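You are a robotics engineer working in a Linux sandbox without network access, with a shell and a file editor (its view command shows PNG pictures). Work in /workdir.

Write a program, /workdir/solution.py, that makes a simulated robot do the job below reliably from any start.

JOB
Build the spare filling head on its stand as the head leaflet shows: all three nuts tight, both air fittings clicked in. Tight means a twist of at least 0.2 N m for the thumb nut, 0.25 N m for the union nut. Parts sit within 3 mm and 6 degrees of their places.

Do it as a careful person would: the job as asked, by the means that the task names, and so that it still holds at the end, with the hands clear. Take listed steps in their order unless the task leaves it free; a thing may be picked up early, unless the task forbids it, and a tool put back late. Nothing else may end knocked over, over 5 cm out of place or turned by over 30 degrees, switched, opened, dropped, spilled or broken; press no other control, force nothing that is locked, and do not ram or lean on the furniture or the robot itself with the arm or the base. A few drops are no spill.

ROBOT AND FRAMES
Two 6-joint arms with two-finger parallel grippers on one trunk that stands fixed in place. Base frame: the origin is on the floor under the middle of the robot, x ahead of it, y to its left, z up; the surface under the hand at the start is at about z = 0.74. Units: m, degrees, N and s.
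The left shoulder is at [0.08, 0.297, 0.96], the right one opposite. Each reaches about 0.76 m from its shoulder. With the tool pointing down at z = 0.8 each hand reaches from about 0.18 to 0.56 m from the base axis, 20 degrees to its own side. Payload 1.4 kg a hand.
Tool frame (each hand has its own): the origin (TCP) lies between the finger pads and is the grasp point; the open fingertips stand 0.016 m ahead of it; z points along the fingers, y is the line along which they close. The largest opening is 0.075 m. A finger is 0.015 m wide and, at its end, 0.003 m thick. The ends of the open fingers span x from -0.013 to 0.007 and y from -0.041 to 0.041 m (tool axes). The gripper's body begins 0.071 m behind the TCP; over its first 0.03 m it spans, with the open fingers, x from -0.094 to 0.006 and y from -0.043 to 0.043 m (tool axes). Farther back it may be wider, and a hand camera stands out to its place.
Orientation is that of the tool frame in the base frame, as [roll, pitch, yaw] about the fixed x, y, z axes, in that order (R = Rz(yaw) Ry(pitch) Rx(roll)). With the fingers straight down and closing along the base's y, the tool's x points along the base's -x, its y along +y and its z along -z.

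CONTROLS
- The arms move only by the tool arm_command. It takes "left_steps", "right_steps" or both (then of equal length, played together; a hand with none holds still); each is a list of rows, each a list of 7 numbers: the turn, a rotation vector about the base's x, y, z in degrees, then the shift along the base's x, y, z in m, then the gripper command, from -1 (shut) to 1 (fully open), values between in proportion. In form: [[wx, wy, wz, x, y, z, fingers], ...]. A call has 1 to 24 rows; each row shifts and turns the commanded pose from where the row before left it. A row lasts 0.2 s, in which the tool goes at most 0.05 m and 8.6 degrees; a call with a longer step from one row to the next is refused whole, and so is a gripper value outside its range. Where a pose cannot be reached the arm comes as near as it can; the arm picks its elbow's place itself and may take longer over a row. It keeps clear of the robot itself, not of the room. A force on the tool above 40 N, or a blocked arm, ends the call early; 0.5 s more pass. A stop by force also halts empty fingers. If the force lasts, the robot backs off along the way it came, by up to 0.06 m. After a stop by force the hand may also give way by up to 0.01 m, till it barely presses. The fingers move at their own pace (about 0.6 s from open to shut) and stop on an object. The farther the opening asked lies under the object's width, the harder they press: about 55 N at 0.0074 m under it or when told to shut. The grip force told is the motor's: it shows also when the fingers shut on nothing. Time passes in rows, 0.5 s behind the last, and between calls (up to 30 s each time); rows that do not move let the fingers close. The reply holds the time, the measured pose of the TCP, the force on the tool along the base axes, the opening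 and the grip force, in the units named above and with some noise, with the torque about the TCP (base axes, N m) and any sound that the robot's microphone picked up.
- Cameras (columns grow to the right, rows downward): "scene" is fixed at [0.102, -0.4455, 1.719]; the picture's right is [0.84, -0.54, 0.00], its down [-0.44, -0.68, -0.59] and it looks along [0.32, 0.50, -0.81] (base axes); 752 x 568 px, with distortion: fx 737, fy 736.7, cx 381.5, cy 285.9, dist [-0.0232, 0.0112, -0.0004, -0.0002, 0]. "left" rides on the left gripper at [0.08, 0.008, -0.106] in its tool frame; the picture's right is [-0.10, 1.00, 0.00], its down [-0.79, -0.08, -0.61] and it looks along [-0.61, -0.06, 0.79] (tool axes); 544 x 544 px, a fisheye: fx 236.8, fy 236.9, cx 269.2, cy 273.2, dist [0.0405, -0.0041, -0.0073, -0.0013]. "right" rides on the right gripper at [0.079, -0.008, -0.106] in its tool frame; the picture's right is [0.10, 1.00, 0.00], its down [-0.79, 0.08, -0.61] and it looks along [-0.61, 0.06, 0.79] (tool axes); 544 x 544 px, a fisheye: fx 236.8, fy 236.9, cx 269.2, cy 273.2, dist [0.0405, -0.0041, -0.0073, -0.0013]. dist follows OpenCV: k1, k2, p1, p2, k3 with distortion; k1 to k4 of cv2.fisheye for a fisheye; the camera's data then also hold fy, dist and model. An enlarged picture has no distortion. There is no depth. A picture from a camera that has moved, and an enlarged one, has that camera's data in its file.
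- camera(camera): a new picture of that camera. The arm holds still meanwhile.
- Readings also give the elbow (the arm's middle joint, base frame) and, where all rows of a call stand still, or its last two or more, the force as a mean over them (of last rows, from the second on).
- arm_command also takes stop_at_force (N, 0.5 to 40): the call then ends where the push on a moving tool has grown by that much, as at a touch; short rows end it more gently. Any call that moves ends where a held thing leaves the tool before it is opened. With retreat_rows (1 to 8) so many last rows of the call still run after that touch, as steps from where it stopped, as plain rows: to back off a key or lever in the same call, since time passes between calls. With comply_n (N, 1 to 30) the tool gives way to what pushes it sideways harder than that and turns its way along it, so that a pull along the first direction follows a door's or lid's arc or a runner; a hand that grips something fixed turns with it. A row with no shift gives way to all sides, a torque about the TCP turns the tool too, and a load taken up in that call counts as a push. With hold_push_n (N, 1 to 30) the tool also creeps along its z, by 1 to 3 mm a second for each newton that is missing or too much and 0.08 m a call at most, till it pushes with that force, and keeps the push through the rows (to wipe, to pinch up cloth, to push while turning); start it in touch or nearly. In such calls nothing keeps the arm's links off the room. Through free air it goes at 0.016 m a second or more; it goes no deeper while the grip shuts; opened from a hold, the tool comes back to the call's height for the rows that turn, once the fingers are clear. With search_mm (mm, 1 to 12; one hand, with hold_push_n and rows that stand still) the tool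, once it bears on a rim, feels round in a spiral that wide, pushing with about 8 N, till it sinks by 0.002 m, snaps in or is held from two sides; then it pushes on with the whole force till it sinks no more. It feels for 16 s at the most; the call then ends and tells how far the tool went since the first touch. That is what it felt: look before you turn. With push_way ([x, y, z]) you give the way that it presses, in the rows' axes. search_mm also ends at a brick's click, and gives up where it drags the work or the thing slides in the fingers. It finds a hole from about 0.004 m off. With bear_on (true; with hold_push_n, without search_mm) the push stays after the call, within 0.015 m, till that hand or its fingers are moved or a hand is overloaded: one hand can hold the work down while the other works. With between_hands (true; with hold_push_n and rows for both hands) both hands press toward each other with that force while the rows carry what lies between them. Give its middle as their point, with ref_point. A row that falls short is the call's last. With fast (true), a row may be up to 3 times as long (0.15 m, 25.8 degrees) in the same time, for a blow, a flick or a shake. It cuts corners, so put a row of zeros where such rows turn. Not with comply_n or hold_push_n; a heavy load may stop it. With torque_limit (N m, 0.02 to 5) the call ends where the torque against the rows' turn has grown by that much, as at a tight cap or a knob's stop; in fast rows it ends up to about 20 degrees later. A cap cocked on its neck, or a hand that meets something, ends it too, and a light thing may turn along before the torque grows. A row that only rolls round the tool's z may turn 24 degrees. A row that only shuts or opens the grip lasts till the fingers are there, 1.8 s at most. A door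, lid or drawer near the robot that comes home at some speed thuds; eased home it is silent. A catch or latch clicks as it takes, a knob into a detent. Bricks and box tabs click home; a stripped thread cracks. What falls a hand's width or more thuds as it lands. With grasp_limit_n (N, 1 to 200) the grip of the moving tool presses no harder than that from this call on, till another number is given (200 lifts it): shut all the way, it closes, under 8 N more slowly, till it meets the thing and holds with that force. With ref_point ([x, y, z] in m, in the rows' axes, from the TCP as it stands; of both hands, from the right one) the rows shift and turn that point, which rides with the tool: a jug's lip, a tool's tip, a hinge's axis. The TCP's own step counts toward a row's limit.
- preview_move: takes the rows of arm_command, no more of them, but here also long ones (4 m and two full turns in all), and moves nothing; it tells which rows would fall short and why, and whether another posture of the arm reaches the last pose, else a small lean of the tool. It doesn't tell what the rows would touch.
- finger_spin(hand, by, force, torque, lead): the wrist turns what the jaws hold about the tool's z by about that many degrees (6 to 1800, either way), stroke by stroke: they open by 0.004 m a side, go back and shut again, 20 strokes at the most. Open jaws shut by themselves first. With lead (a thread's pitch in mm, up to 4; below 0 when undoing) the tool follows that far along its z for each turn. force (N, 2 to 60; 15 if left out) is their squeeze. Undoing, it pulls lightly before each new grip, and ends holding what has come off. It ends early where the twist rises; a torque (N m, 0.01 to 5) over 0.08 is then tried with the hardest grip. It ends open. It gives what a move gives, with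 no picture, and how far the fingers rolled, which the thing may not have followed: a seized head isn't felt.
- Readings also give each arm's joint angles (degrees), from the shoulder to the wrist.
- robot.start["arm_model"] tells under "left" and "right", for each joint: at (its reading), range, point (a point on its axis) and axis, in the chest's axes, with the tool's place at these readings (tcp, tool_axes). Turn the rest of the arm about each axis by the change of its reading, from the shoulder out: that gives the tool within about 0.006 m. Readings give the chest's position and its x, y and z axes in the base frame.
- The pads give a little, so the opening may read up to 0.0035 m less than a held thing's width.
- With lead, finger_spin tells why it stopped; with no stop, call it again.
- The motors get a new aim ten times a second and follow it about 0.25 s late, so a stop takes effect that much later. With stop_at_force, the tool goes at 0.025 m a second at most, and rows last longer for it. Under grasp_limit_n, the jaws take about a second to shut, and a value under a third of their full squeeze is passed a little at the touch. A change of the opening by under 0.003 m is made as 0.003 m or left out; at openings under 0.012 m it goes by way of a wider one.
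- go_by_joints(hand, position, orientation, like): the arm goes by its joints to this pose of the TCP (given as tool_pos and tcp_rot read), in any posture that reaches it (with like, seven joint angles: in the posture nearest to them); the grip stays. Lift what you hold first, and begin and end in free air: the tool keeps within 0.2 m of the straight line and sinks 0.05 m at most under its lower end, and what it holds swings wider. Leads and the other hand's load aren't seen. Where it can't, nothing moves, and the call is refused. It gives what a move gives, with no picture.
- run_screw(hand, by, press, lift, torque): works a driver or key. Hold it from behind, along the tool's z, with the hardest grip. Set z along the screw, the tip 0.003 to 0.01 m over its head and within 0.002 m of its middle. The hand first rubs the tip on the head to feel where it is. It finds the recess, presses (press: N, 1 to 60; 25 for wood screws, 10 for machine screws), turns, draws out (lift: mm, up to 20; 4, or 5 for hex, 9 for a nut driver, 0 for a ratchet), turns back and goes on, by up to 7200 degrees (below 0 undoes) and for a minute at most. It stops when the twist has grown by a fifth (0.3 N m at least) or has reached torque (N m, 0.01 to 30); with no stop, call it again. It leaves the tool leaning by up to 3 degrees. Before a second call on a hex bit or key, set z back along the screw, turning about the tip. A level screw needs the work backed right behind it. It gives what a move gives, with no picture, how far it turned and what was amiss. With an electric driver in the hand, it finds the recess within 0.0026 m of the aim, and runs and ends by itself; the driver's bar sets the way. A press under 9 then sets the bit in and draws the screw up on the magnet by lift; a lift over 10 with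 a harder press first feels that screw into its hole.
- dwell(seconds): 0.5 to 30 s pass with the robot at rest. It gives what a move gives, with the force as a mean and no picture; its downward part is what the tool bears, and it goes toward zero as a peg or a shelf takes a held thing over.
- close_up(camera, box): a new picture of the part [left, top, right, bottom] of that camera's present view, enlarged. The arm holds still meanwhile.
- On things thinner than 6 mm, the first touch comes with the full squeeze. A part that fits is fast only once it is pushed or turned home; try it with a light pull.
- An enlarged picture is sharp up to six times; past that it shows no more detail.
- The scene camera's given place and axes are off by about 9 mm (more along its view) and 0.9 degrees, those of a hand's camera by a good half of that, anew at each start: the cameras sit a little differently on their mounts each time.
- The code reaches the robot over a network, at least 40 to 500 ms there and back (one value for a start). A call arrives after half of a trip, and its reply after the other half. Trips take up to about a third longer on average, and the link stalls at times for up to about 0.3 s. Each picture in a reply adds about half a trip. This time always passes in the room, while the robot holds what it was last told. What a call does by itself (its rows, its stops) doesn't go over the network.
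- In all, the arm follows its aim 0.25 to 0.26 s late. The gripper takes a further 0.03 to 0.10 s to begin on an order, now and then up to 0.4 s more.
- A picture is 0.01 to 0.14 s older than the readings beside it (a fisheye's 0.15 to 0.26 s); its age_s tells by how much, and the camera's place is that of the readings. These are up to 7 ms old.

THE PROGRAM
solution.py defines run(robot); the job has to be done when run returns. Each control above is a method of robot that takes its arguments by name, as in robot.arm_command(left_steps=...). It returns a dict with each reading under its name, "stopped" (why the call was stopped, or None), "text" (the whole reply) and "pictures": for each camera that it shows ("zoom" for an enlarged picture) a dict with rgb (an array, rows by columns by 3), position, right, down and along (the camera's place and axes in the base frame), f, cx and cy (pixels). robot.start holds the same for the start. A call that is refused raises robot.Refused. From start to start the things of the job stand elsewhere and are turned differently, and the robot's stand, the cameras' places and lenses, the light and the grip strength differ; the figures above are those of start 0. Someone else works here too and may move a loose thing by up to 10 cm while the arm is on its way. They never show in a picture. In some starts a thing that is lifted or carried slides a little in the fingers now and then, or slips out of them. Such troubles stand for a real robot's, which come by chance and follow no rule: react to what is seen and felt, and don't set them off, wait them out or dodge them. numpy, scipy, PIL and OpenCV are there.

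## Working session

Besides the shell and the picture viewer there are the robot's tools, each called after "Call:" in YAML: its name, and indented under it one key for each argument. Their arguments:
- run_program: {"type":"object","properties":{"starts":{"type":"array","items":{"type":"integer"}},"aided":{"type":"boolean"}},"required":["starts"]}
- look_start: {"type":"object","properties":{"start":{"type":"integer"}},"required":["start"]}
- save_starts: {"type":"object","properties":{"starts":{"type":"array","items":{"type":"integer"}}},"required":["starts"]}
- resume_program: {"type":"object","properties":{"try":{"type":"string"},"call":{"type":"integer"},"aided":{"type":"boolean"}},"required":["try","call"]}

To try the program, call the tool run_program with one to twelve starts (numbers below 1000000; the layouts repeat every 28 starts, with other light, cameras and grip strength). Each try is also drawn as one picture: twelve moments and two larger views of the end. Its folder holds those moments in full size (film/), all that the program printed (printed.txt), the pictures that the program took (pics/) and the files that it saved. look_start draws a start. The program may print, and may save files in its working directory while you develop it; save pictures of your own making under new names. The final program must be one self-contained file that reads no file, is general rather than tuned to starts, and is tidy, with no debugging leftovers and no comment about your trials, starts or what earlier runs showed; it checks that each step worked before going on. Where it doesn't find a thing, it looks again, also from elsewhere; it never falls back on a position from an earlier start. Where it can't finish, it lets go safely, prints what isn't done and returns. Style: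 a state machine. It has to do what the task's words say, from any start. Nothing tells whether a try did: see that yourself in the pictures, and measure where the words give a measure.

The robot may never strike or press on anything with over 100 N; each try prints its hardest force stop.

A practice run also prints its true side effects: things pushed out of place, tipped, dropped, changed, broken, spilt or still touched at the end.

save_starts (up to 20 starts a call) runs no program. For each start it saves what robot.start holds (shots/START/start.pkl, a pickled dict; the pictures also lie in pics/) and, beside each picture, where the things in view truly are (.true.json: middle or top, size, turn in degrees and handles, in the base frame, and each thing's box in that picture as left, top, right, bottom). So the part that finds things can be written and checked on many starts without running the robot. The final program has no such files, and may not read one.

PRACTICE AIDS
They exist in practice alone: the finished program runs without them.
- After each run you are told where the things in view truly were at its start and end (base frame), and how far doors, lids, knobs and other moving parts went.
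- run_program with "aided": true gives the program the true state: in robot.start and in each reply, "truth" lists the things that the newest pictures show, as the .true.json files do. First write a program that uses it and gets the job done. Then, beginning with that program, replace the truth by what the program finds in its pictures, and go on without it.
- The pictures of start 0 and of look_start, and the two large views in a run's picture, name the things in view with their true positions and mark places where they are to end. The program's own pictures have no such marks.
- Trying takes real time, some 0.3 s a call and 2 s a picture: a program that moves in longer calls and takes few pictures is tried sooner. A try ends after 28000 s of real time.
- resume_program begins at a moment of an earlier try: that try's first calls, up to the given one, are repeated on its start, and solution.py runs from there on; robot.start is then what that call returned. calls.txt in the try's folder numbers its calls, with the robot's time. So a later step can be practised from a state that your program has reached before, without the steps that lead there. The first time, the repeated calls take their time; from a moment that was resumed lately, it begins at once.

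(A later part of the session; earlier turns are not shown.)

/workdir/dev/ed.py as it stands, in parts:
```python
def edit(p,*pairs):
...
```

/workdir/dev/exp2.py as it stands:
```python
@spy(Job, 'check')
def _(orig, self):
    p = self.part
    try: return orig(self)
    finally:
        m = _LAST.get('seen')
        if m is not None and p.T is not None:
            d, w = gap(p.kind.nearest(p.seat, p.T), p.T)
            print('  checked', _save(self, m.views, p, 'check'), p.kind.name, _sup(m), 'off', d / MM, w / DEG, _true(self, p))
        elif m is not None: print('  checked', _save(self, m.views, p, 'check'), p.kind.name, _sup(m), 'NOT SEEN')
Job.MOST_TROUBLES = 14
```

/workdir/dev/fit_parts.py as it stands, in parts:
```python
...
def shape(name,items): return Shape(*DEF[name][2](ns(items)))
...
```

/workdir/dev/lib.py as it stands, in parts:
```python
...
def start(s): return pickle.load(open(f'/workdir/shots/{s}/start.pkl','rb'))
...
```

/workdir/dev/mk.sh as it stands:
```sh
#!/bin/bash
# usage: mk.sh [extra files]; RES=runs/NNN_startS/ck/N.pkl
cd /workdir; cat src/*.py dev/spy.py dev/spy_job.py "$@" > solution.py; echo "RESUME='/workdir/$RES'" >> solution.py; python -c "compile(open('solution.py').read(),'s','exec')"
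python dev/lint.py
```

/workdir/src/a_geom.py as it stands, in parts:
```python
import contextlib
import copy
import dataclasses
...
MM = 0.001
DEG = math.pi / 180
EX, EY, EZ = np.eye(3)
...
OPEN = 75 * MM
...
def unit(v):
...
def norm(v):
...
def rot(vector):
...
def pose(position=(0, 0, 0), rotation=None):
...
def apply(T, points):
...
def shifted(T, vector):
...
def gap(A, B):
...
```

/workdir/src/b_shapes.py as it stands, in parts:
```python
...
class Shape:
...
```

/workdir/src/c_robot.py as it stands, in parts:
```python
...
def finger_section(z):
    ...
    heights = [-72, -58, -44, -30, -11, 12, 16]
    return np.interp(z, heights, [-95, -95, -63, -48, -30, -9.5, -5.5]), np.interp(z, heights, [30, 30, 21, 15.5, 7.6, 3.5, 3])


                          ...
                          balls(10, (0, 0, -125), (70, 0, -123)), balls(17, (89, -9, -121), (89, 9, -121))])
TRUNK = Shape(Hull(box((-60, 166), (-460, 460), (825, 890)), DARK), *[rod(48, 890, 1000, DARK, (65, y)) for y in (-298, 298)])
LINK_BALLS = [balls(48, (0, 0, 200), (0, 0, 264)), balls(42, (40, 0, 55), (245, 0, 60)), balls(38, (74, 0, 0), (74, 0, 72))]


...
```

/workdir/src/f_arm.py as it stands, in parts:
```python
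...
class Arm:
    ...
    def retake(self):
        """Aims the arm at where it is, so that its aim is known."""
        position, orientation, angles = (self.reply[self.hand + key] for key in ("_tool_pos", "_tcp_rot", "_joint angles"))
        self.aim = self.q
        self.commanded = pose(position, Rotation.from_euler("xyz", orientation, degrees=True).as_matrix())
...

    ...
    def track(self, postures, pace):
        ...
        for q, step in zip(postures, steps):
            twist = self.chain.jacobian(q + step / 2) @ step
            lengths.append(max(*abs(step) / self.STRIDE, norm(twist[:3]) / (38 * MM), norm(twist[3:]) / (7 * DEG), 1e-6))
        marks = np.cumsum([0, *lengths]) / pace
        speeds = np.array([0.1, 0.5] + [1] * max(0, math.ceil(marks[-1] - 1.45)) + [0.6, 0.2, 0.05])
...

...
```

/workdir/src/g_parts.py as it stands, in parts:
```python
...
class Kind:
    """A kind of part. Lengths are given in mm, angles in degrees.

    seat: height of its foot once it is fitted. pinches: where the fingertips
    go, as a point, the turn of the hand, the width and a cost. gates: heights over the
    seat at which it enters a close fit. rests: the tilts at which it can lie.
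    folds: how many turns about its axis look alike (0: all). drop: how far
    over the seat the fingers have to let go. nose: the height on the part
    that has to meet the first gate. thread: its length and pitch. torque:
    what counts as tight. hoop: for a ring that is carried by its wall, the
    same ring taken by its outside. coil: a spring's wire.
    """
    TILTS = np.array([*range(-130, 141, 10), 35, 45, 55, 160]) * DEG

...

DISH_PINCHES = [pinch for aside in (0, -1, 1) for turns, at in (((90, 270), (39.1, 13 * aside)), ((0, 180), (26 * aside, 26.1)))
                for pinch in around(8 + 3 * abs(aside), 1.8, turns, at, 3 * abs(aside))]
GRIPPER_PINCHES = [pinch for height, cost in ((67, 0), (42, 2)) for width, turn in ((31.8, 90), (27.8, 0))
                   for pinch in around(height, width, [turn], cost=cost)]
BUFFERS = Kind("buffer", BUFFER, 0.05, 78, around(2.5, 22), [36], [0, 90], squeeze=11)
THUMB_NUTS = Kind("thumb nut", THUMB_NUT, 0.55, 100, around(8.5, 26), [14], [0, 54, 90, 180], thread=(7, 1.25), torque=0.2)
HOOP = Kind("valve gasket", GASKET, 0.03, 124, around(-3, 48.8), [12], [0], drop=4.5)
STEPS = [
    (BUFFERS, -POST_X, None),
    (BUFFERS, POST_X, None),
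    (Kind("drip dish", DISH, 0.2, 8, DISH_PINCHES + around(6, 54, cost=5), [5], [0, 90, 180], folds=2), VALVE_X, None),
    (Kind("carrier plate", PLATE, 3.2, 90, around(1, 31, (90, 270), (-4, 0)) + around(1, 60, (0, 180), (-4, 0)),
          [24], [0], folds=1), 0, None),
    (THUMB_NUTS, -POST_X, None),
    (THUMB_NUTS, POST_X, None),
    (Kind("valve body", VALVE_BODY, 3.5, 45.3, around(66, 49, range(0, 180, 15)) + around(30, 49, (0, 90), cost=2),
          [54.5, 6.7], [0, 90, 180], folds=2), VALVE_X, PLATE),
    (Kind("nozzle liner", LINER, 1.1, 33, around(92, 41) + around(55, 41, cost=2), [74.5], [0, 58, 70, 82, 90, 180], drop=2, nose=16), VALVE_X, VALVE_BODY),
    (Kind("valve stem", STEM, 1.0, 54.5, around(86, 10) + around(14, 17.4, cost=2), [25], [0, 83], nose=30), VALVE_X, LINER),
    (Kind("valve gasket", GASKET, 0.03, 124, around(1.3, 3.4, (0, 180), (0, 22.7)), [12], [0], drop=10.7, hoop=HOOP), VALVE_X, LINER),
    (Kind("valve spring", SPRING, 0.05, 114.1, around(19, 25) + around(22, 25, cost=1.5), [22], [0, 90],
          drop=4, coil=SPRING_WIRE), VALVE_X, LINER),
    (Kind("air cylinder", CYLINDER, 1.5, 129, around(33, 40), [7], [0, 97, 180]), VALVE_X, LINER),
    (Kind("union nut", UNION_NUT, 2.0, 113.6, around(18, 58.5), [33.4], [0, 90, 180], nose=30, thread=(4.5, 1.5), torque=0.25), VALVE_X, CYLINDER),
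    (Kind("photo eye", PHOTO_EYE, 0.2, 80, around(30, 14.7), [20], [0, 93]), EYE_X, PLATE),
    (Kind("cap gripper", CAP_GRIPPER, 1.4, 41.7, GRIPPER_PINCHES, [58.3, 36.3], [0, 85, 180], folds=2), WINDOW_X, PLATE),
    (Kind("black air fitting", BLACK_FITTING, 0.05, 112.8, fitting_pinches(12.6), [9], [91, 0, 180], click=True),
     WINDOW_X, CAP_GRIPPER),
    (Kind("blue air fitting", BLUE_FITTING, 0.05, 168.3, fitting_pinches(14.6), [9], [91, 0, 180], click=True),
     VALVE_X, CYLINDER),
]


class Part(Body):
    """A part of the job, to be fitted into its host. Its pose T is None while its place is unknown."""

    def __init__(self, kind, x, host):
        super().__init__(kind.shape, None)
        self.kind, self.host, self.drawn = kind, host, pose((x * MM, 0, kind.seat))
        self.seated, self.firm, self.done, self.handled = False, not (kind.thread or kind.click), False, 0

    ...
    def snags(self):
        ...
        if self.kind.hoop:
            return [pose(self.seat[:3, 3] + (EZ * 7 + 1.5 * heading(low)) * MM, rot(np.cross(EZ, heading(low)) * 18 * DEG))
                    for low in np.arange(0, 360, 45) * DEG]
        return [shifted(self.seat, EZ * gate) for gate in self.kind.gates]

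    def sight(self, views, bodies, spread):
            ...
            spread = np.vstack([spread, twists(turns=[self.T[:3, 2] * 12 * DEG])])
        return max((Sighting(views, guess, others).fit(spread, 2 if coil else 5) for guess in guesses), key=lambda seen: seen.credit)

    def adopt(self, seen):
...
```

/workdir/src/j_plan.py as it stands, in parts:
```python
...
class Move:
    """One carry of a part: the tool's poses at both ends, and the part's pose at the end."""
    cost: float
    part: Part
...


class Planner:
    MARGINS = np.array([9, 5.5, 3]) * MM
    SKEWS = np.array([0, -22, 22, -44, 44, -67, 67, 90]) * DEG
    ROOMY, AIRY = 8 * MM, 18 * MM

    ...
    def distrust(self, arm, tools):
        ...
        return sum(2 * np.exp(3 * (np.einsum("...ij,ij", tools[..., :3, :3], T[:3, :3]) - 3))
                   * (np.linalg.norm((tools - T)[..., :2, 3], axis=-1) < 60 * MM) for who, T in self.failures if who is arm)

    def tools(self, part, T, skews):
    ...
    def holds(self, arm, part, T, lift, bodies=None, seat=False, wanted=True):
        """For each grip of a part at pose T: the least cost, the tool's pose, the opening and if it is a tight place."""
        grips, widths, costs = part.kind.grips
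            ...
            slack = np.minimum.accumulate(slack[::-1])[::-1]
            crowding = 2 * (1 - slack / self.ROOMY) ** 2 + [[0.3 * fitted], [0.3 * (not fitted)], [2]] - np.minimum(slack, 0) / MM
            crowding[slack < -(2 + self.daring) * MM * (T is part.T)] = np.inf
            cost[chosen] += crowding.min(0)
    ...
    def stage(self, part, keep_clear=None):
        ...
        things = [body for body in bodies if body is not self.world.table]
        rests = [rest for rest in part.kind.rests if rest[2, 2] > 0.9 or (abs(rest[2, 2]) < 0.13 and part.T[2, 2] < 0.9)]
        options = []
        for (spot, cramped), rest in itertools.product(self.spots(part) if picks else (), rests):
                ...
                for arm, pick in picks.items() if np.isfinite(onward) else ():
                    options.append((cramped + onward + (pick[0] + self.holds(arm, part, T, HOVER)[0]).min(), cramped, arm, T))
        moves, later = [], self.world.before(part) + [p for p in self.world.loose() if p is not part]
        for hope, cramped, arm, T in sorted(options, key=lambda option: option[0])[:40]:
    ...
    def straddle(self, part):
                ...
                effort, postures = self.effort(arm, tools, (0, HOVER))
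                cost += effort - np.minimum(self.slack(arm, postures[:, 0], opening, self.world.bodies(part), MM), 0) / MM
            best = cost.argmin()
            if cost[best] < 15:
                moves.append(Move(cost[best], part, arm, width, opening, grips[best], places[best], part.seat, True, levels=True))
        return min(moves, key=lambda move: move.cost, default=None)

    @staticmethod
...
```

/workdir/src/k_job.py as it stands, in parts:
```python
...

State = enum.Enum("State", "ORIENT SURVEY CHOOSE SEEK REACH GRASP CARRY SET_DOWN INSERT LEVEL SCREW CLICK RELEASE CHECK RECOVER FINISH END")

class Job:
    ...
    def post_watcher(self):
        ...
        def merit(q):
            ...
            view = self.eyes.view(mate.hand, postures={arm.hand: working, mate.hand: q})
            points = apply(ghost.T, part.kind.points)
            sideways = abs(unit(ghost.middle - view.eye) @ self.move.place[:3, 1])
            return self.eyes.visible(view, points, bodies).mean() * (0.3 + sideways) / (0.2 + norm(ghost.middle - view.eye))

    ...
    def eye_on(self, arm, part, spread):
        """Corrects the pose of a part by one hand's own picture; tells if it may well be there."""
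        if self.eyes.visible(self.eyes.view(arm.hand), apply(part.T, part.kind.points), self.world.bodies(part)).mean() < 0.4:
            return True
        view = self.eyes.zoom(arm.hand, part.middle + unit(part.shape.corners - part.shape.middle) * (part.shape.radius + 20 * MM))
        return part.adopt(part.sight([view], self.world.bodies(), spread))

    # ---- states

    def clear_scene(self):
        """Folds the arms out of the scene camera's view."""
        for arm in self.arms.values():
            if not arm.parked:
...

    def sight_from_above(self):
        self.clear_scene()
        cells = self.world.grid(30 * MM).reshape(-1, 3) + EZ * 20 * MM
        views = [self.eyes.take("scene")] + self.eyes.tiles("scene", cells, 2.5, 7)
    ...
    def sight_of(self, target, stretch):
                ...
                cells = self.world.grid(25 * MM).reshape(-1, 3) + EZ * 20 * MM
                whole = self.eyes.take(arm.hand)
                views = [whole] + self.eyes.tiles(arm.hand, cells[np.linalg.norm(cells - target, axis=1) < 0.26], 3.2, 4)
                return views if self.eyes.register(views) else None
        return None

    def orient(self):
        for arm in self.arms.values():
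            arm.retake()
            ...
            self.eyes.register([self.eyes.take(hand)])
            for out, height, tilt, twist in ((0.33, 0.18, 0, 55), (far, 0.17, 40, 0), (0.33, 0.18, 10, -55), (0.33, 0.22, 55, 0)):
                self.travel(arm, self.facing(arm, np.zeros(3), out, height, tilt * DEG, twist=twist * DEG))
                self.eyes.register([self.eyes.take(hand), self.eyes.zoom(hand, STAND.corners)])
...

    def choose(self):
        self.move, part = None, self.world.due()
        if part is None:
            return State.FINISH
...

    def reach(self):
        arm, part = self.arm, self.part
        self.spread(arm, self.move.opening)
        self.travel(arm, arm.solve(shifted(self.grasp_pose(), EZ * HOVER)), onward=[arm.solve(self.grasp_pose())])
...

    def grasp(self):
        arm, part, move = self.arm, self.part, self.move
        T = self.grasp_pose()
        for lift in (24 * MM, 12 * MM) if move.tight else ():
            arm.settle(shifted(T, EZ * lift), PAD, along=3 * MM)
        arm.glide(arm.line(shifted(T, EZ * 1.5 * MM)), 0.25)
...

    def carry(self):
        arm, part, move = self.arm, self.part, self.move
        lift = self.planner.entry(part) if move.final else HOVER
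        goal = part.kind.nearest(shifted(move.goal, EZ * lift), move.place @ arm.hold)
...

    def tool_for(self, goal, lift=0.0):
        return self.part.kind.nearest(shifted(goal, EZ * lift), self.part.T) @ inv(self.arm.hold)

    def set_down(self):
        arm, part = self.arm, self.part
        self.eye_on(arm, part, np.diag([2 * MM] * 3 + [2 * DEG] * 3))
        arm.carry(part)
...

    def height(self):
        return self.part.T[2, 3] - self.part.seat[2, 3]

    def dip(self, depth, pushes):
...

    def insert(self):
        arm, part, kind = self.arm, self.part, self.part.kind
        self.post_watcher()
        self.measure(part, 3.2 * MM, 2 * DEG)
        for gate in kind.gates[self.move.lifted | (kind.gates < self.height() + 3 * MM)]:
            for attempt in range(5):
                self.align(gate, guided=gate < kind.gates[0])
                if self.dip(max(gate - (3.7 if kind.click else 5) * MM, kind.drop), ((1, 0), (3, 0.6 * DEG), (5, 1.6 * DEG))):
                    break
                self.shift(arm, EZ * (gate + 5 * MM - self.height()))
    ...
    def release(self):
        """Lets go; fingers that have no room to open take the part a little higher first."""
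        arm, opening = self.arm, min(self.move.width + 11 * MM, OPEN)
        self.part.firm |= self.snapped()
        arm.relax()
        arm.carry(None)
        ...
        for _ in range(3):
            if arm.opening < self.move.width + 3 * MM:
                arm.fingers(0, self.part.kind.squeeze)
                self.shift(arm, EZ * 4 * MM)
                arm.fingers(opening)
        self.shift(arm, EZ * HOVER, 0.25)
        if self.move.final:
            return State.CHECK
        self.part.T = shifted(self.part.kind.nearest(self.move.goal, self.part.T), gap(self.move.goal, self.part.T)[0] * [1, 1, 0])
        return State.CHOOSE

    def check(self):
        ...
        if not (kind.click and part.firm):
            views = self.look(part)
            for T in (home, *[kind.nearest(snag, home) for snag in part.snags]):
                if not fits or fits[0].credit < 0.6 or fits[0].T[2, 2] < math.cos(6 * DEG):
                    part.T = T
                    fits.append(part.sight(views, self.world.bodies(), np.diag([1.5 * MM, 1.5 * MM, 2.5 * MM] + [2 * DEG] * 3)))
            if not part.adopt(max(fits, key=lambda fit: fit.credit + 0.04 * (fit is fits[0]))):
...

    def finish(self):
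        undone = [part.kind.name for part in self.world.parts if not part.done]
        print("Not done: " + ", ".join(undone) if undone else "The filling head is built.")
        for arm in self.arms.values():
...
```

```bash
cd /workdir && cat src/i_find.py; sed -n 98,108p src/b_shapes.py; sed -n 195,206p src/d_view.py
```

```text
# --------------------------------------------------------------------------
# Finding the loose parts, however they lie
# --------------------------------------------------------------------------

class Chart:
    """The views from one place, projected from there onto the table's plane."""
    STEP, CORNER, SIZE = 1.25 * MM, (-560 * MM, -320 * MM), (976, 592)

    def __init__(self, views, bodies):
        self.eye = views[0].eye.astype(np.float32)
        points = self.points()
        self.cover, self.paint = np.zeros(points.shape[:2], np.float32), np.zeros(points.shape[:2], np.uint8)
        self.add([*bodies, *views[0].screens])
        tone, detail = None, np.zeros(points.shape[:2], np.float32)
        for view in views:
            pixels = view.pixels(points).astype(np.float32)
            down, right = np.gradient(pixels, axis=(0, 1))
            fine = np.sqrt(abs(right[..., 0] * down[..., 1] - right[..., 1] * down[..., 0])) * view.lens.covers(pixels, 4)
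            layer = sample(view.tone, cv2.resize(pixels, self.SIZE))
            tone, better = layer if tone is None else tone, fine > detail
            if better.any():
                layer += np.median((tone[::2, ::2] - layer[::2, ::2])[better][::7], 0)
                cv2.copyTo(layer, cv2.resize(better.astype(np.uint8), self.SIZE), tone)
            detail = np.maximum(detail, fine)
        self.weight = np.clip(cv2.erode(detail, np.ones((3, 3))) - 0.7, 0, 1)
        bare = (self.paint == BEIGE) & (self.weight > 0)
        self.codes = PALETTE.codes(tone - np.median(tone[::2, ::2][bare | ~bare.any()], 0))
        self.edges = [cv2.GaussianBlur(edge_field(tone, shrink), (0, 0), 0.6) for shrink in (1, 2)]

    def points(self):
        """The table's points under every second pixel."""
        xs, ys = (low + (np.arange(0, size, 2) + 0.5) * self.STEP for low, size in zip(self.CORNER, self.SIZE))
        return np.stack([*np.meshgrid(xs, ys), np.zeros((len(ys), len(xs)))], -1)

    def add(self, bodies):
        """Notes what these bodies hide, and the paint that they show."""
        rays = unit(self.points() - self.eye)
        depth, paint, _ = (found.reshape(self.cover.shape) for found in cast(bodies, self.eye, rays.reshape(-1, 3)))
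        height = self.eye[2] + depth * rays[..., 2]
        first = height > self.cover - 0.1 * MM
        self.cover[first], self.paint[first] = height[first], paint[first]

    def locate(self, x, y, z):
        """For some points: their pixels, their indices in the whole and in the halved chart, and how well they are seen."""
        stretch = self.eye[2] / np.maximum(self.eye[2] - z, 0.02)
        pixels = [np.clip((eye - low + (along - eye) * stretch) / self.STEP, 0, size - 1)
                  for along, eye, low, size in zip((x, y), self.eye, self.CORNER, self.SIZE)]
        columns, rows = ((along + 0.5).astype(np.int32) for along in pixels)
        cells = (rows >> 1) * self.cover.shape[1] + (columns >> 1)
        return pixels, rows * self.SIZE[0] + columns, cells, self.weight.take(cells) * (self.cover.take(cells) < z + 3 * MM)

    def paints_agree(self, points, paints):
        _, spots, cells, weight = self.locate(*points)
        return PALETTE.evidence(self.codes.take(spots), paints, self.paint.take(cells)), weight

    def edges_agree(self, points, along, rough):
        pixels, _, _, weight = self.locate(*points)
        x, y = (along[k] * (points[2] - self.eye[2]) - (points[k] - self.eye[k]) * along[2] for k in (0, 1))
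        field = cv2.remap(self.edges[rough], *[(p + 0.5) / (1 + rough) - 0.5 for p in pixels], cv2.INTER_LINEAR)
        return (field[..., 0] * (y * y - x * x) - field[..., 1] * 2 * x * y) / (x * x + y * y + 1e-12), weight


class Template:
    """Edge and paint samples of a kind of part, as seen from all round."""
    COUNT = 64

    def __init__(self, kind):
        self.kind, shape = kind, kind.shape
        share = (np.arange(120 if kind.folds else 18) + 0.5) / (120 if kind.folds else 18)
        polar, turn = (np.arccos(1 - 2 * share), np.arange(120) * 2.39996) if kind.folds else (share * math.pi, 0)
        self.looks = np.stack([np.sin(polar) * np.cos(turn), np.sin(polar) * np.sin(turn), np.cos(polar)], 1)
        edges, spots, paints = [], [], []
        for look in self.looks:
            eye = shape.middle + 0.45 * look
            rows = shape.edges(eye, shape.radius / 12)
            rows = rows[in_sight(rows[:, :3], eye, [Body(shape, pose())])]
            length = np.linalg.norm(np.cross(rows[:, 3:], look), axis=1).cumsum()
            edges.append(rows[np.searchsorted(length, np.linspace(0, length[-1], self.COUNT, endpoint=False))].T)
            rays = unit(RANDOM.uniform(shape.low, shape.high, (12 * self.COUNT, 3)) - eye)
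            depth, paint = shape.cast(eye, rays)
            met = np.resize(np.flatnonzero(np.isfinite(depth)), self.COUNT)
            spots.append((eye + rays[met] * depth[met, None]).T)
            paints.append(paint[met])
        self.edges, self.spots, self.paints = np.float32(edges), np.float32(spots), np.array(paints)
        self.paint = np.bincount(self.paints.ravel(), np.where(np.isin(self.paints, (STEEL, DARK)), 1, 3).ravel()).argmax()

    def agreement(self, chart, poses, rough):
        """For each pose, the sums of how well edges and paints agree with a chart, and of their weights."""
        some = slice(None, None, 3 if rough else 1)
        look = np.einsum("pij,pi->pj", poses[:, :3, :3], chart.eye - poses[:, :3, 3]) - self.kind.shape.middle
        if not self.kind.folds:
            poses = poses @ hinge(2, np.arctan2(look[:, 1], look[:, 0]))
            look[:, 0] = np.hypot(look[:, 0], look[:, 1])
        nearest = (look @ self.looks.T).argmax(1)
        R, shift, rows = np.float32(poses[:, :3, :3]), np.float32(poses[:, :3, 3:]), self.edges[nearest, :, some]
        points, along, spots = (np.ascontiguousarray(array.swapaxes(0, 1)) for array in (
            R @ rows[:, :3] + shift, R @ rows[:, 3:], R @ self.spots[nearest, :, some] + shift))
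        edge, edge_weight = chart.edges_agree(points, along, rough)
        paint, paint_weight = chart.paints_agree(spots, self.paints[nearest, some])
        return np.stack([edge * edge_weight, paint * paint_weight, edge_weight, paint_weight]).mean(2)

    def marks(self, charts, poses, rough=False):
        """For each pose: how well edges agree, how well paints agree, and in how many charts' worth it shows."""
        sums, middles = np.zeros((4, len(poses))), apply_each(poses, self.kind.shape.middle[None])[:, 0]
        weights = np.array([chart.weight.take(chart.locate(*middles.T)[2]) for chart in charts])
        for chart, weight in zip(charts, weights):
            near = np.flatnonzero(weight > 0.2)
            for batch in np.array_split(near, 1 + len(near) // 1000) if len(near) else ():
                sums[:, batch] += self.agreement(chart, poses[batch], rough)
        return np.vstack([sums[:2] / (0.8 * sums[2:] + 0.17 * weights.sum(0) + 0.25), sums[2]])

    def scores(self, charts, poses, rough=False):
        return np.array([1, 0.4, 0]) @ self.marks(charts, poses, rough)


class Finder:
    """Searches charts for the parts whose places are unknown."""
    SURE, LIKELY, LEAST = 0.62, 0.5, 0.38

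    def __init__(self, world):
        self.world, self.template = world, functools.cache(Template)
        self.charts, self.refuted, self.former = [], [], []

    def chart(self, views):
        self.charts.append(Chart(views, [self.world.surroundings, self.world.leaflet, *self.world.fixed()]))

    def levels(self, cells):
        """Heights of the known surfaces over some cells: under the carrier plate's level, and on it."""
        eye = EZ * 100
        rays = unit(cells - eye)
        for floor, roof in ((-MM, 0.05), (0.095, 0.105)):
            bodies = [body for body in self.world.bodies() if body.shape in SHELVES and body.middle[2] < roof]
            height = eye[2] + cast(bodies, eye, rays.reshape(-1, 3))[0].reshape(rays.shape[:-1]) * rays[..., 2]
            yield np.where((floor < height) & (height < roof), height, -1)

    def places(self, step, paint, height, around):
        """Points on the known surfaces near which the charts show this paint at this height."""
        cells, places = self.world.grid(step), []
        for level in self.levels(cells):
            points, shown, seen = cells + EZ * level[..., None], 0, 0
            for chart in self.charts:
                evidence, weight = chart.paints_agree(np.moveaxis(points + EZ * height, -1, 0), paint)
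                shown, seen = shown + weight * (evidence > 0.15), seen + weight
            near = ndimage.maximum_filter(shown > 0.45 * seen + 0.1, 1 + 2 * int(around / step))
            places.append(points[near & (level > -1)])
        return np.vstack(places)

    def seeds(self, kind, rest):
        """The most promising poses of a kind of part that rests in this way, from a coarse grid."""
        step, upright, template = max(3 * MM, kind.shape.radius / 14), abs(rest[2, 2]) > 0.99, self.template(kind)
        size, poses, scores = np.ptp(apply(rest, kind.points), axis=0), [], []
        places = self.places(step, template.paint, 0.8 * size[2], size[:2].min() / (2 if upright else 4))
        period = 360 / (kind.folds or 360) if upright else 360
        for turn in np.arange(0, period, 15 if kind.shape.radius < 0.1 else 10):
            tried = np.tile(hinge(2, turn * DEG) @ rest, (len(places), 1, 1))
            tried[:, :3, 3] += places
            score = template.scores(self.charts, tried, True)
            best = np.argsort(-score)[:60]
            poses, scores = poses + list(tried[best]), scores + list(score[best])
        poses, scores, chosen = np.reshape(poses, (-1, 4, 4)), np.array(scores), []
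        while len(chosen) < 16 and np.isfinite(scores).any():
            chosen.append(scores.argmax())
            scores[kind.apart(poses, poses[chosen[-1]]) < 2.5 * step] = -np.inf
        return poses[chosen]

    def climb(self, kind, poses, size, free):
        """Improves poses by random steps of about this size: along the table, or in all ways if free."""
        template, count = self.template(kind), 16
        scale = np.array([1, 1, 0.6 * free, *np.array([free, free, 1]) * 1.3 / kind.shape.radius])
        for share in np.geomspace(size, 0.4 * MM, 14 if free else 9):
            steps = RANDOM.normal(size=(len(poses) * count, 6)) * scale * share
            steps[::count] = 0
            tried = np.repeat(poses, count, 0)
            middles = apply_each(tried, kind.shape.middle[None])[:, 0] + steps[:, :3]
            tried[:, :3, :3] = Rotation.from_rotvec(steps[:, 3:]).as_matrix() @ tried[:, :3, :3]
            tried[:, :3, 3] = middles - tried[:, :3, :3] @ kind.shape.middle
            if free:
                tried[:, 2, 3] = np.maximum(tried[:, 2, 3], -(tried[:, 2, :3] @ kind.points.T).min(1))
            scores = template.scores(self.charts, tried).reshape(-1, count)
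            poses = tried[np.arange(len(poses)) * count + scores.argmax(1)]
        order = np.argsort(-scores.max(1))
        return poses[order], scores.max(1)[order]

    def best(self, kind, seeds):
        """The pose near these seeds that agrees best with the charts and is not within anything, and its score."""
        if not len(seeds):
            return None, 0
        poses, scores = self.climb(kind, seeds, max(2.5 * MM, kind.shape.radius / 14), False)
        leaning, gains = self.climb(kind, poses[:8], 2.5 * MM, True)
        poses, scores = np.concatenate([poses, leaning]), np.concatenate([scores, gains - 0.06])

        def near(hints):
            return sum(kind.apart(poses, T) < 8 * MM for hinted, T in hints if hinted is kind)

        scores[poses[:, 2, 2] < -0.9] *= 0.9
        scores += np.clip(0.45 - scores, 0, 0.2) * near(self.former) - 0.08 * near(self.refuted)
        scores -= near([(twin.kind, twin.T) for twin in self.world.loose()])
        for index in np.argsort(-scores):
            points = apply(poses[index], kind.points)
            if clearance(points[None], np.zeros(len(points)), self.world.bodies(), MM)[0] > -3 * MM:
                return poses[index], scores[index]
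        return None, 0

    def accept(self, part, T):
        part.T = T
        for chart in self.charts:
            chart.add([part])

    def search(self):
        """Places the missing parts, the plain cases and the large parts first."""
        parts = sorted(self.world.parts, key=lambda part: -part.shape.radius)
        for thorough, part in itertools.product((False, True), parts):
            kind, upset = part.kind, any(twin.handled for twin in parts if twin.kind is part.kind)
            if part.T is None and (thorough or not (upset or kind.click or self.template(kind).paint == STEEL)):
                seeds = [*self.seeds(kind, kind.rests[0]), *[T for hinted, T in self.former if hinted is kind]]
                T, score = self.best(kind, np.array(seeds))
                if thorough and (upset or score < self.LIKELY):
                    T, score = self.best(kind, np.array(seeds + [T for rest in kind.rests[1:] for T in self.seeds(kind, rest)]))
                if score > (self.LEAST if thorough else self.SURE):
                    self.accept(part, T)

    def gone(self, views):
        """The loose parts whose places these views show well, and empty."""
        self.charts, gone = [], []
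        for view in views:
            self.chart([view])
        charts = self.charts
        for part in self.world.loose():
            points = apply(part.T, part.kind.points)
            self.charts = [chart for chart in charts if chart.locate(*points.T)[3].mean() > 0.45
                           and in_sight(points, chart.eye, [p for p in self.world.loose() if p is not part]).mean() > 0.8]
            if self.charts and self.climb(part.kind, part.T[None], 2 * MM, False)[1][0] < 0.1:
                gone.append(part)
        self.charts = []
        return gone
        self.radius, self.wire, self.rows = radius * MM, wire * MM, np.array(rows) * [2 * math.pi, MM]

    def creases(self, step):
        return []

    def outlines(self, eye, step):
        angles = np.arange(0, self.rows[-1, 0], step / self.radius)
        points = np.stack([self.radius * np.cos(angles), self.radius * np.sin(angles), np.interp(angles, *self.rows.T)], 1)
        along = unit(np.gradient(points, axis=0))
        aside = unit(np.cross(along, points - eye)) * self.wire / 2
        return [np.hstack([points + side * aside, along]) for side in (-1, 1)]
        table = np.float32(np.median(sample(view.tone, pixels[None])[0] - expected, 0))

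        def agreement(T):
            points = apply(T, inside)
            rays, pixels = unit(points - view.eye), view.pixels(points)
            (near, paints, _), (far, known, _) = cast([Body(body.shape, T)], view.eye, rays), cast(others, view.eye, rays)
            seen = (near < far) & view.lens.covers(pixels)
            codes = self.codes(sample(view.tone, pixels[None]) - table)[0]
            return self.evidence(codes, paints, known)[seen].sum() / (seen.sum() + 10)

        return agreement
```

```bash
cd /workdir && cp -r src /tmp/src_before_tidy && python - <<'E'
exec(open('/workdir/dev/ed.py').read())
edit('src/a_geom.py',('''import contextlib
''','''"""Builds the spare filling head on its stand, in the order of the head leaflet.

Models of the bench and of the parts are matched to the pictures. That tells
where each part lies and, from every picture of the bench, where the soft arms
truly are. The class Job at the end of the file is the state machine: it finds
the parts, fits them one by one, and looks at each in its place before going on.
"""

import contextlib
'''))
edit('src/b_shapes.py',('''        points = np.stack([self.radius * np.cos(angles), self.radius * np.sin(angles), np.interp(angles, *self.rows.T)], 1)
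''','''        heights = np.interp(angles, *self.rows.T)
        points = np.stack([self.radius * np.cos(angles), self.radius * np.sin(angles), heights], 1)
'''))
edit('src/c_robot.py',
('''    return np.interp(z, heights, [-95, -95, -63, -48, -30, -9.5, -5.5]), np.interp(z, heights, [30, 30, 21, 15.5, 7.6, 3.5, 3])
''','''    return (np.interp(z, heights, [-95, -95, -63, -48, -30, -9.5, -5.5]),
            np.interp(z, heights, [30, 30, 21, 15.5, 7.6, 3.5, 3]))
'''),
('''(825, 890)), DARK), *[rod''','''(825, 890)), DARK),
              *[rod'''),
('''(245, 0, 60)), balls(38''','''(245, 0, 60)),
              balls(38'''))
edit('src/d_view.py',('''            (near, paints, _), (far, known, _) = cast([Body(body.shape, T)], view.eye, rays), cast(others, view.eye, rays)
''','''            near, paints, _ = cast([Body(body.shape, T)], view.eye, rays)
            far, known, _ = cast(others, view.eye, rays)
'''))
edit('src/f_arm.py',
('''        position, orientation, angles = (self.reply[self.hand + key] for key in ("_tool_pos", "_tcp_rot", "_joint angles"))
''','''        keys = ("_tool_pos", "_tcp_rot", "_joint angles")
        position, orientation, angles = (self.reply[self.hand + key] for key in keys)
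'''),
('''            twist = self.chain.jacobian(q + step / 2) @ step
            lengths.append(max(*abs(step) / self.STRIDE, norm(twist[:3]) / (38 * MM), norm(twist[3:]) / (7 * DEG), 1e-6))
''','''            shift, turn = np.split(self.chain.jacobian(q + step / 2) @ step, 2)
            lengths.append(max(*abs(step) / self.STRIDE, norm(shift) / (38 * MM), norm(turn) / (7 * DEG), 1e-6))
'''))
edit('src/g_parts.py',
(('DISH_PINCHES = ','''

class Part'''),'''DISH_PINCHES = [pinch for aside in (0, -1, 1)
                for turns, at in (((90, 270), (39.1, 13 * aside)), ((0, 180), (26 * aside, 26.1)))
                for pinch in around(8 + 3 * abs(aside), 1.8, turns, at, 3 * abs(aside))] + around(6, 54, cost=5)
PLATE_PINCHES = around(1, 31, (90, 270), (-4, 0)) + around(1, 60, (0, 180), (-4, 0))
BODY_PINCHES = around(66, 49, range(0, 180, 15)) + around(30, 49, (0, 90), cost=2)
GRIPPER_PINCHES = [pinch for height, cost in ((67, 0), (42, 2)) for width, turn in ((31.8, 90), (27.8, 0))
                   for pinch in around(height, width, [turn], cost=cost)]
BUFFERS = Kind("buffer", BUFFER, 0.05, 78, around(2.5, 22), [36], [0, 90], squeeze=11)
THUMB_NUTS = Kind("thumb nut", THUMB_NUT, 0.55, 100, around(8.5, 26), [14], [0, 54, 90, 180],
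                  thread=(7, 1.25), torque=0.2)
HOOP = Kind("valve gasket", GASKET, 0.03, 124, around(-3, 48.8), [12], [0], drop=4.5)

# Each step: the kind of part, its place along the stand, and the part that guides it.
STEPS = [
    (BUFFERS, -POST_X, None),
    (BUFFERS, POST_X, None),
    (Kind("drip dish", DISH, 0.2, 8, DISH_PINCHES, [5], [0, 90, 180], folds=2), VALVE_X, None),
    (Kind("carrier plate", PLATE, 3.2, 90, PLATE_PINCHES, [24], [0], folds=1), 0, None),
    (THUMB_NUTS, -POST_X, None),
    (THUMB_NUTS, POST_X, None),
    (Kind("valve body", VALVE_BODY, 3.5, 45.3, BODY_PINCHES, [54.5, 6.7], [0, 90, 180], folds=2), VALVE_X, PLATE),
    (Kind("nozzle liner", LINER, 1.1, 33, around(92, 41) + around(55, 41, cost=2), [74.5], [0, 58, 70, 82, 90, 180],
          drop=2, nose=16), VALVE_X, VALVE_BODY),
    (Kind("valve stem", STEM, 1.0, 54.5, around(86, 10) + around(14, 17.4, cost=2), [25], [0, 83],
          nose=30), VALVE_X, LINER),
    (Kind("valve gasket", GASKET, 0.03, 124, around(1.3, 3.4, (0, 180), (0, 22.7)), [12], [0],
          drop=10.7, hoop=HOOP), VALVE_X, LINER),
    (Kind("valve spring", SPRING, 0.05, 114.1, around(19, 25) + around(22, 25, cost=1.5), [22], [0, 90],
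          drop=4, coil=SPRING_WIRE), VALVE_X, LINER),
    (Kind("air cylinder", CYLINDER, 1.5, 129, around(33, 40), [7], [0, 97, 180]), VALVE_X, LINER),
    (Kind("union nut", UNION_NUT, 2.0, 113.6, around(18, 58.5), [33.4], [0, 90, 180],
          nose=30, thread=(4.5, 1.5), torque=0.25), VALVE_X, CYLINDER),
    (Kind("photo eye", PHOTO_EYE, 0.2, 80, around(30, 14.7), [20], [0, 93]), EYE_X, PLATE),
    (Kind("cap gripper", CAP_GRIPPER, 1.4, 41.7, GRIPPER_PINCHES, [58.3, 36.3], [0, 85, 180],
          folds=2), WINDOW_X, PLATE),
    (Kind("black air fitting", BLACK_FITTING, 0.05, 112.8, fitting_pinches(12.6), [9], [91, 0, 180],
          click=True), WINDOW_X, CAP_GRIPPER),
    (Kind("blue air fitting", BLUE_FITTING, 0.05, 168.3, fitting_pinches(14.6), [9], [91, 0, 180],
          click=True), VALVE_X, CYLINDER),
]
'''),
('''            return [pose(self.seat[:3, 3] + (EZ * 7 + 1.5 * heading(low)) * MM, rot(np.cross(EZ, heading(low)) * 18 * DEG))
                    for low in np.arange(0, 360, 45) * DEG]
''','''            return [pose(self.seat[:3, 3] + (EZ * 7 + 1.5 * downhill) * MM, rot(np.cross(EZ, downhill) * 18 * DEG))
                    for downhill in map(heading, np.arange(0, 360, 45) * DEG)]
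'''),
('''        return max((Sighting(views, guess, others).fit(spread, 2 if coil else 5) for guess in guesses), key=lambda seen: seen.credit)
''','''        fits = [Sighting(views, guess, others).fit(spread, 2 if coil else 5) for guess in guesses]
        return max(fits, key=lambda seen: seen.credit)
'''),
('''    """A kind of part. Lengths are given in mm, angles in degrees.

    seat: height of its foot once it is fitted. pinches: where the fingertips
    go, as a point, the turn of the hand, the width and a cost. gates: heights over the
    seat at which it enters a close fit. rests: the tilts at which it can lie.
    folds: how many turns about its axis look alike (0: all). drop: how far
    over the seat the fingers have to let go. nose: the height on the part
    that has to meet the first gate. thread: its length and pitch. torque:
    what counts as tight. hoop: for a ring that is carried by its wall, the
    same ring taken by its outside. coil: a spring's wire.
    """
''','''    """A kind of part. Lengths are given in mm, angles in degrees, weight and squeeze in N.

    seat:    the height of its foot once it is fitted
    pinches: where the fingertips go: a point, the turn of the hand, the width and a cost
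    gates:   heights over the seat at which it enters a close fit
    rests:   the tilts at which it can lie
    folds:   how many turns about its axis look alike (0: all)
    drop:    how far over the seat the fingers have to let go
    nose:    the height on the part that has to meet the first gate
    thread:  a nut's length of thread and its pitch; torque: what counts as tight
    click:   whether it snaps in
    hoop:    for a ring that is carried by its wall, the same ring taken by its outside
    coil:    a spring's wire
    """
'''))
edit('src/i_find.py',
('''            fine = np.sqrt(abs(right[..., 0] * down[..., 1] - right[..., 1] * down[..., 0])) * view.lens.covers(pixels, 4)
''','''            fine = np.sqrt(abs(right[..., 0] * down[..., 1] - right[..., 1] * down[..., 0]))
            fine *= view.lens.covers(pixels, 4)
'''),
('''"""For some points: their pixels, their indices in the whole and in the halved chart, and how well they are seen."""''','''"""For some points: their pixels, their indices in the whole and the halved chart, and how well they show."""'''),
('''        return pixels, rows * self.SIZE[0] + columns, cells, self.weight.take(cells) * (self.cover.take(cells) < z + 3 * MM)
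''','''        uncovered = self.cover.take(cells) < z + 3 * MM
        return pixels, rows * self.SIZE[0] + columns, cells, self.weight.take(cells) * uncovered
'''),
('''        self.paint = np.bincount(self.paints.ravel(), np.where(np.isin(self.paints, (STEEL, DARK)), 1, 3).ravel()).argmax()
''','''        telling = np.where(np.isin(self.paints, (STEEL, DARK)), 1, 3)
        self.paint = np.bincount(self.paints.ravel(), telling.ravel()).argmax()
'''),
('''                    T, score = self.best(kind, np.array(seeds + [T for rest in kind.rests[1:] for T in self.seeds(kind, rest)]))
''','''                    seeds += [T for rest in kind.rests[1:] for T in self.seeds(kind, rest)]
                    T, score = self.best(kind, np.array(seeds))
'''),
('''            points = apply(part.T, part.kind.points)
            self.charts''','''            points, others = apply(part.T, part.kind.points), [p for p in self.world.loose() if p is not part]
            self.charts'''),
('''in_sight(points, chart.eye, [p for p in self.world.loose() if p is not part])''','''in_sight(points, chart.eye, others)'''))
edit('src/j_plan.py',
('''< 60 * MM) for who, T in self.failures if who is arm)''','''< 60 * MM)
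                   for who, T in self.failures if who is arm)'''),
('''the least cost, the tool's pose, the opening and if it is a tight place."""''','''the least cost, the tool's pose, the opening and if room is tight."""'''),
('''[2]] - np.minimum(slack, 0) / MM
''','''[2]]
            crowding -= np.minimum(slack, 0) / MM
'''),
('''        rests = [rest for rest in part.kind.rests if rest[2, 2] > 0.9 or (abs(rest[2, 2]) < 0.13 and part.T[2, 2] < 0.9)]
''','''        lying = part.T[2, 2] < 0.9
        rests = [rest for rest in part.kind.rests if rest[2, 2] > 0.9 or (lying and abs(rest[2, 2]) < 0.13)]
'''),
('''                    options.append((cramped + onward + (pick[0] + self.holds(arm, part, T, HOVER)[0]).min(), cramped, arm, T))
''','''                    hope = cramped + onward + (pick[0] + self.holds(arm, part, T, HOVER)[0]).min()
                    options.append((hope, cramped, arm, T))
'''),
('''                cost += effort - np.minimum(self.slack(arm, postures[:, 0], opening, self.world.bodies(part), MM), 0) / MM
            best = cost.argmin()
            if cost[best] < 15:
                moves.append(Move(cost[best], part, arm, width, opening, grips[best], places[best], part.seat, True, levels=True))
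        return min(moves, key=lambda move: move.cost, default=None)
''','''                slack = self.slack(arm, postures[:, 0], opening, self.world.bodies(part), MM)
                cost += effort - np.minimum(slack, 0) / MM
            grip, place = grips[cost.argmin()], places[cost.argmin()]
            if cost.min() < 15:
                moves.append(Move(cost.min(), part, arm, width, opening, grip, place, part.seat, True, levels=True))
        return min(moves, key=lambda move: move.cost, default=None)
'''),
('''    """One carry of a part: the tool's poses at both ends, and the part's pose at the end."""
''','''    """One carry of a part.

    grip is the tool's pose on the part; place and goal are the poses of tool and part at the end, origin is the
    part's at the start. final: it ends in the seat. tight: there is little room round the grip. levels: it only
    sets a cocked ring straight. lifted: the part has left the place where it was taken.
    """
'''),
('''class Planner:
''','''class Planner:
    """Chooses moves by their cost, on what is known of the bench; it moves nothing."""
'''))
edit('src/k_job.py',
('''State = enum.Enum("State", "ORIENT SURVEY CHOOSE SEEK REACH GRASP CARRY SET_DOWN INSERT LEVEL SCREW CLICK RELEASE CHECK RECOVER FINISH END")''',
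'''State = enum.Enum("State", "ORIENT SURVEY CHOOSE SEEK REACH GRASP CARRY SET_DOWN INSERT LEVEL SCREW CLICK "
                           "RELEASE CHECK RECOVER FINISH END")'''),
('''            points = apply(ghost.T, part.kind.points)
            sideways''','''            shown = self.eyes.visible(view, apply(ghost.T, part.kind.points), bodies).mean()
            sideways'''),
('''            return self.eyes.visible(view, points, bodies).mean() * (0.3''','''            return shown * (0.3'''),
('''        if self.eyes.visible(self.eyes.view(arm.hand), apply(part.T, part.kind.points), self.world.bodies(part)).mean() < 0.4:
            return True
        view = self.eyes.zoom(arm.hand, part.middle + unit(part.shape.corners - part.shape.middle) * (part.shape.radius + 20 * MM))
''','''        shape, points = part.shape, apply(part.T, part.kind.points)
        if self.eyes.visible(self.eyes.view(arm.hand), points, self.world.bodies(part)).mean() < 0.4:
            return True
        view = self.eyes.zoom(arm.hand, part.middle + unit(shape.corners - shape.middle) * (shape.radius + 20 * MM))
'''),
('''                whole = self.eyes.take(arm.hand)
                views = [whole] + self.eyes.tiles(arm.hand, cells[np.linalg.norm(cells - target, axis=1) < 0.26], 3.2, 4)
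''','''                near = cells[np.linalg.norm(cells - target, axis=1) < 0.26]
                views = [self.eyes.take(arm.hand)] + self.eyes.tiles(arm.hand, near, 3.2, 4)
'''),
('''            for out, height, tilt, twist in ((0.33, 0.18, 0, 55), (far, 0.17, 40, 0), (0.33, 0.18, 10, -55), (0.33, 0.22, 55, 0)):
''','''            stations = (0.33, 0.18, 0, 55), (far, 0.17, 40, 0), (0.33, 0.18, 10, -55), (0.33, 0.22, 55, 0)
            for out, height, tilt, twist in stations:
'''),
('''                if self.dip(max(gate - (3.7 if kind.click else 5) * MM, kind.drop), ((1, 0), (3, 0.6 * DEG), (5, 1.6 * DEG))):
''','''                if self.dip(depth, ((1, 0), (3, 0.6 * DEG), (5, 1.6 * DEG))):
'''),
('''            for attempt in range(5):
                self.align(gate, g''','''            depth = max(gate - (3.7 if kind.click else 5) * MM, kind.drop)
            for _ in range(5):
                self.align(gate, g'''),
('''        self.part.T = shifted(self.part.kind.nearest(self.move.goal, self.part.T), gap(self.move.goal, self.part.T)[0] * [1, 1, 0])
''','''        part.T = shifted(part.kind.nearest(move.goal, part.T), gap(move.goal, part.T)[0] * [1, 1, 0])
'''),
('''        arm, opening = self.arm, min(self.move.width + 11 * MM, OPEN)
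        self.part.firm |= self.snapped()
''','''        arm, part, move = self.arm, self.part, self.move
        opening = min(move.width + 11 * MM, OPEN)
        part.firm |= self.snapped()
'''),
('''            if arm.opening < self.move.width + 3 * MM:
                arm.fingers(0, self.part.kind.squeeze)
''','''            if arm.opening < move.width + 3 * MM:
                arm.fingers(0, part.kind.squeeze)
'''),
('''        if self.move.final:
            return State.CHECK
''','''        if move.final:
            return State.CHECK
'''),
('''            views = self.look(part)
            for T in (home''','''            views, spread = self.look(part), np.diag([1.5 * MM, 1.5 * MM, 2.5 * MM] + [2 * DEG] * 3)
            for T in (home'''),
('''self.world.bodies(), np.diag([1.5 * MM, 1.5 * MM, 2.5 * MM] + [2 * DEG] * 3)))''','''self.world.bodies(), spread))'''),
('''    # ---- states

    def clear_scene''','''    def clear_scene'''),
('''    def sight_from_above(self):
''','''    def sight_from_above(self):
        """Views of the whole table from the scene camera, or None."""
'''),
('''    def orient(self):
''','''    # ---- states

    def orient(self):
        """Finds the bench, and learns each arm's errors from pictures of the stand."""
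'''),
('''    def choose(self):
''','''    def choose(self):
        """Picks the next move: for the part whose turn it is, or for one that is in its way."""
'''),
('''    def reach(self):
''','''    def reach(self):
        """Brings the open hand over the part, and makes sure that the loose parts lie as they did."""
'''),
('''    def grasp(self):
''','''    def grasp(self):
        """Takes the part and lifts it; one that is stuck in its seat is every other time only pushed on."""
'''),
('''    def carry(self):
        arm''','''    def carry(self):
        """Takes the part to just over its goal."""
        arm'''),
('''    def tool_for(self, goal, lift=0.0):
''','''    def tool_for(self, goal, lift=0.0):
        """The tool's pose that has the held part at a goal, or over it."""
'''),
('''    def set_down(self):
''','''    def set_down(self):
        """Stands the part on the table, to be taken anew later."""
'''),
('''    def insert(self):
''','''    def insert(self):
        """Steers the part through each of its gates by sight, and presses it down onto its seat or its thread."""
'''),
('''    def height(self):
''','''    def height(self):
        """How far the part is over its seat."""
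'''),
('''    def finish(self):
''','''    def finish(self):
        """Tells how far the job has got, and takes the hands away."""
'''))
E
awk 'length($0)>120{print FILENAME":"FNR":"$0}' src/*.py; dev/mk.sh dev/exp2.py; python dev/lint.py 1; cat dev/par.sh; (timeout 500 dev/par.sh dev/sim_plan.py 0 7 2>&1 | tail -8 | cut -c1-200)
```

```text
#!/bin/bash
# usage: par.sh script args...  (splits args over two processes)
export OMP_NUM_THREADS=1 OPENBLAS_NUM_THREADS=1
s=$1; shift; a=(); b=(); i=0; for x in "$@"; do if ((i++%2)); then b+=($x); else a+=($x); fi; done
python $s ${a[@]} > /tmp/pa.txt 2>&1 & python $s ${b[@]} > /tmp/pb.txt 2>&1; wait; cat /tmp/pa.txt /tmp/pb.txt
0 buffer:l20/20(0.4) buffer:l40/40(1.9) dish:r35/35(1.2) plate:l10/10(1.2) nut:l20/20(0.1) [l18 t10] nut:l30/30(0.1) [l11 t30] body:r40/40(0.4) liner:l30/30(0.3) stem:l30/30(0.2) gasket:l30/30(1.3) sp
7 ~nut:l30/30(0.1) buffer:l20/20(0.4) buffer:r20/20(0.4) dish:r20/20(0.5) plate:r35/35(1.3) nut:l35/35(0.4) [l18 t10] nut:r20/20(0.0) [r18 t10] body:r30/30(0.2) liner:l30/30(0.3) stem:l30/30(0.3) gask
```

```bash
cd /workdir && sed -i '/MOST_TROUBLES/d' dev/exp2.py && dev/mk.sh dev/exp2.py && df -h /workdir | tail -1 && du -sh runs
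```

```text
/dev/vda        252G   23G   59G  28% /
21G	runs
```

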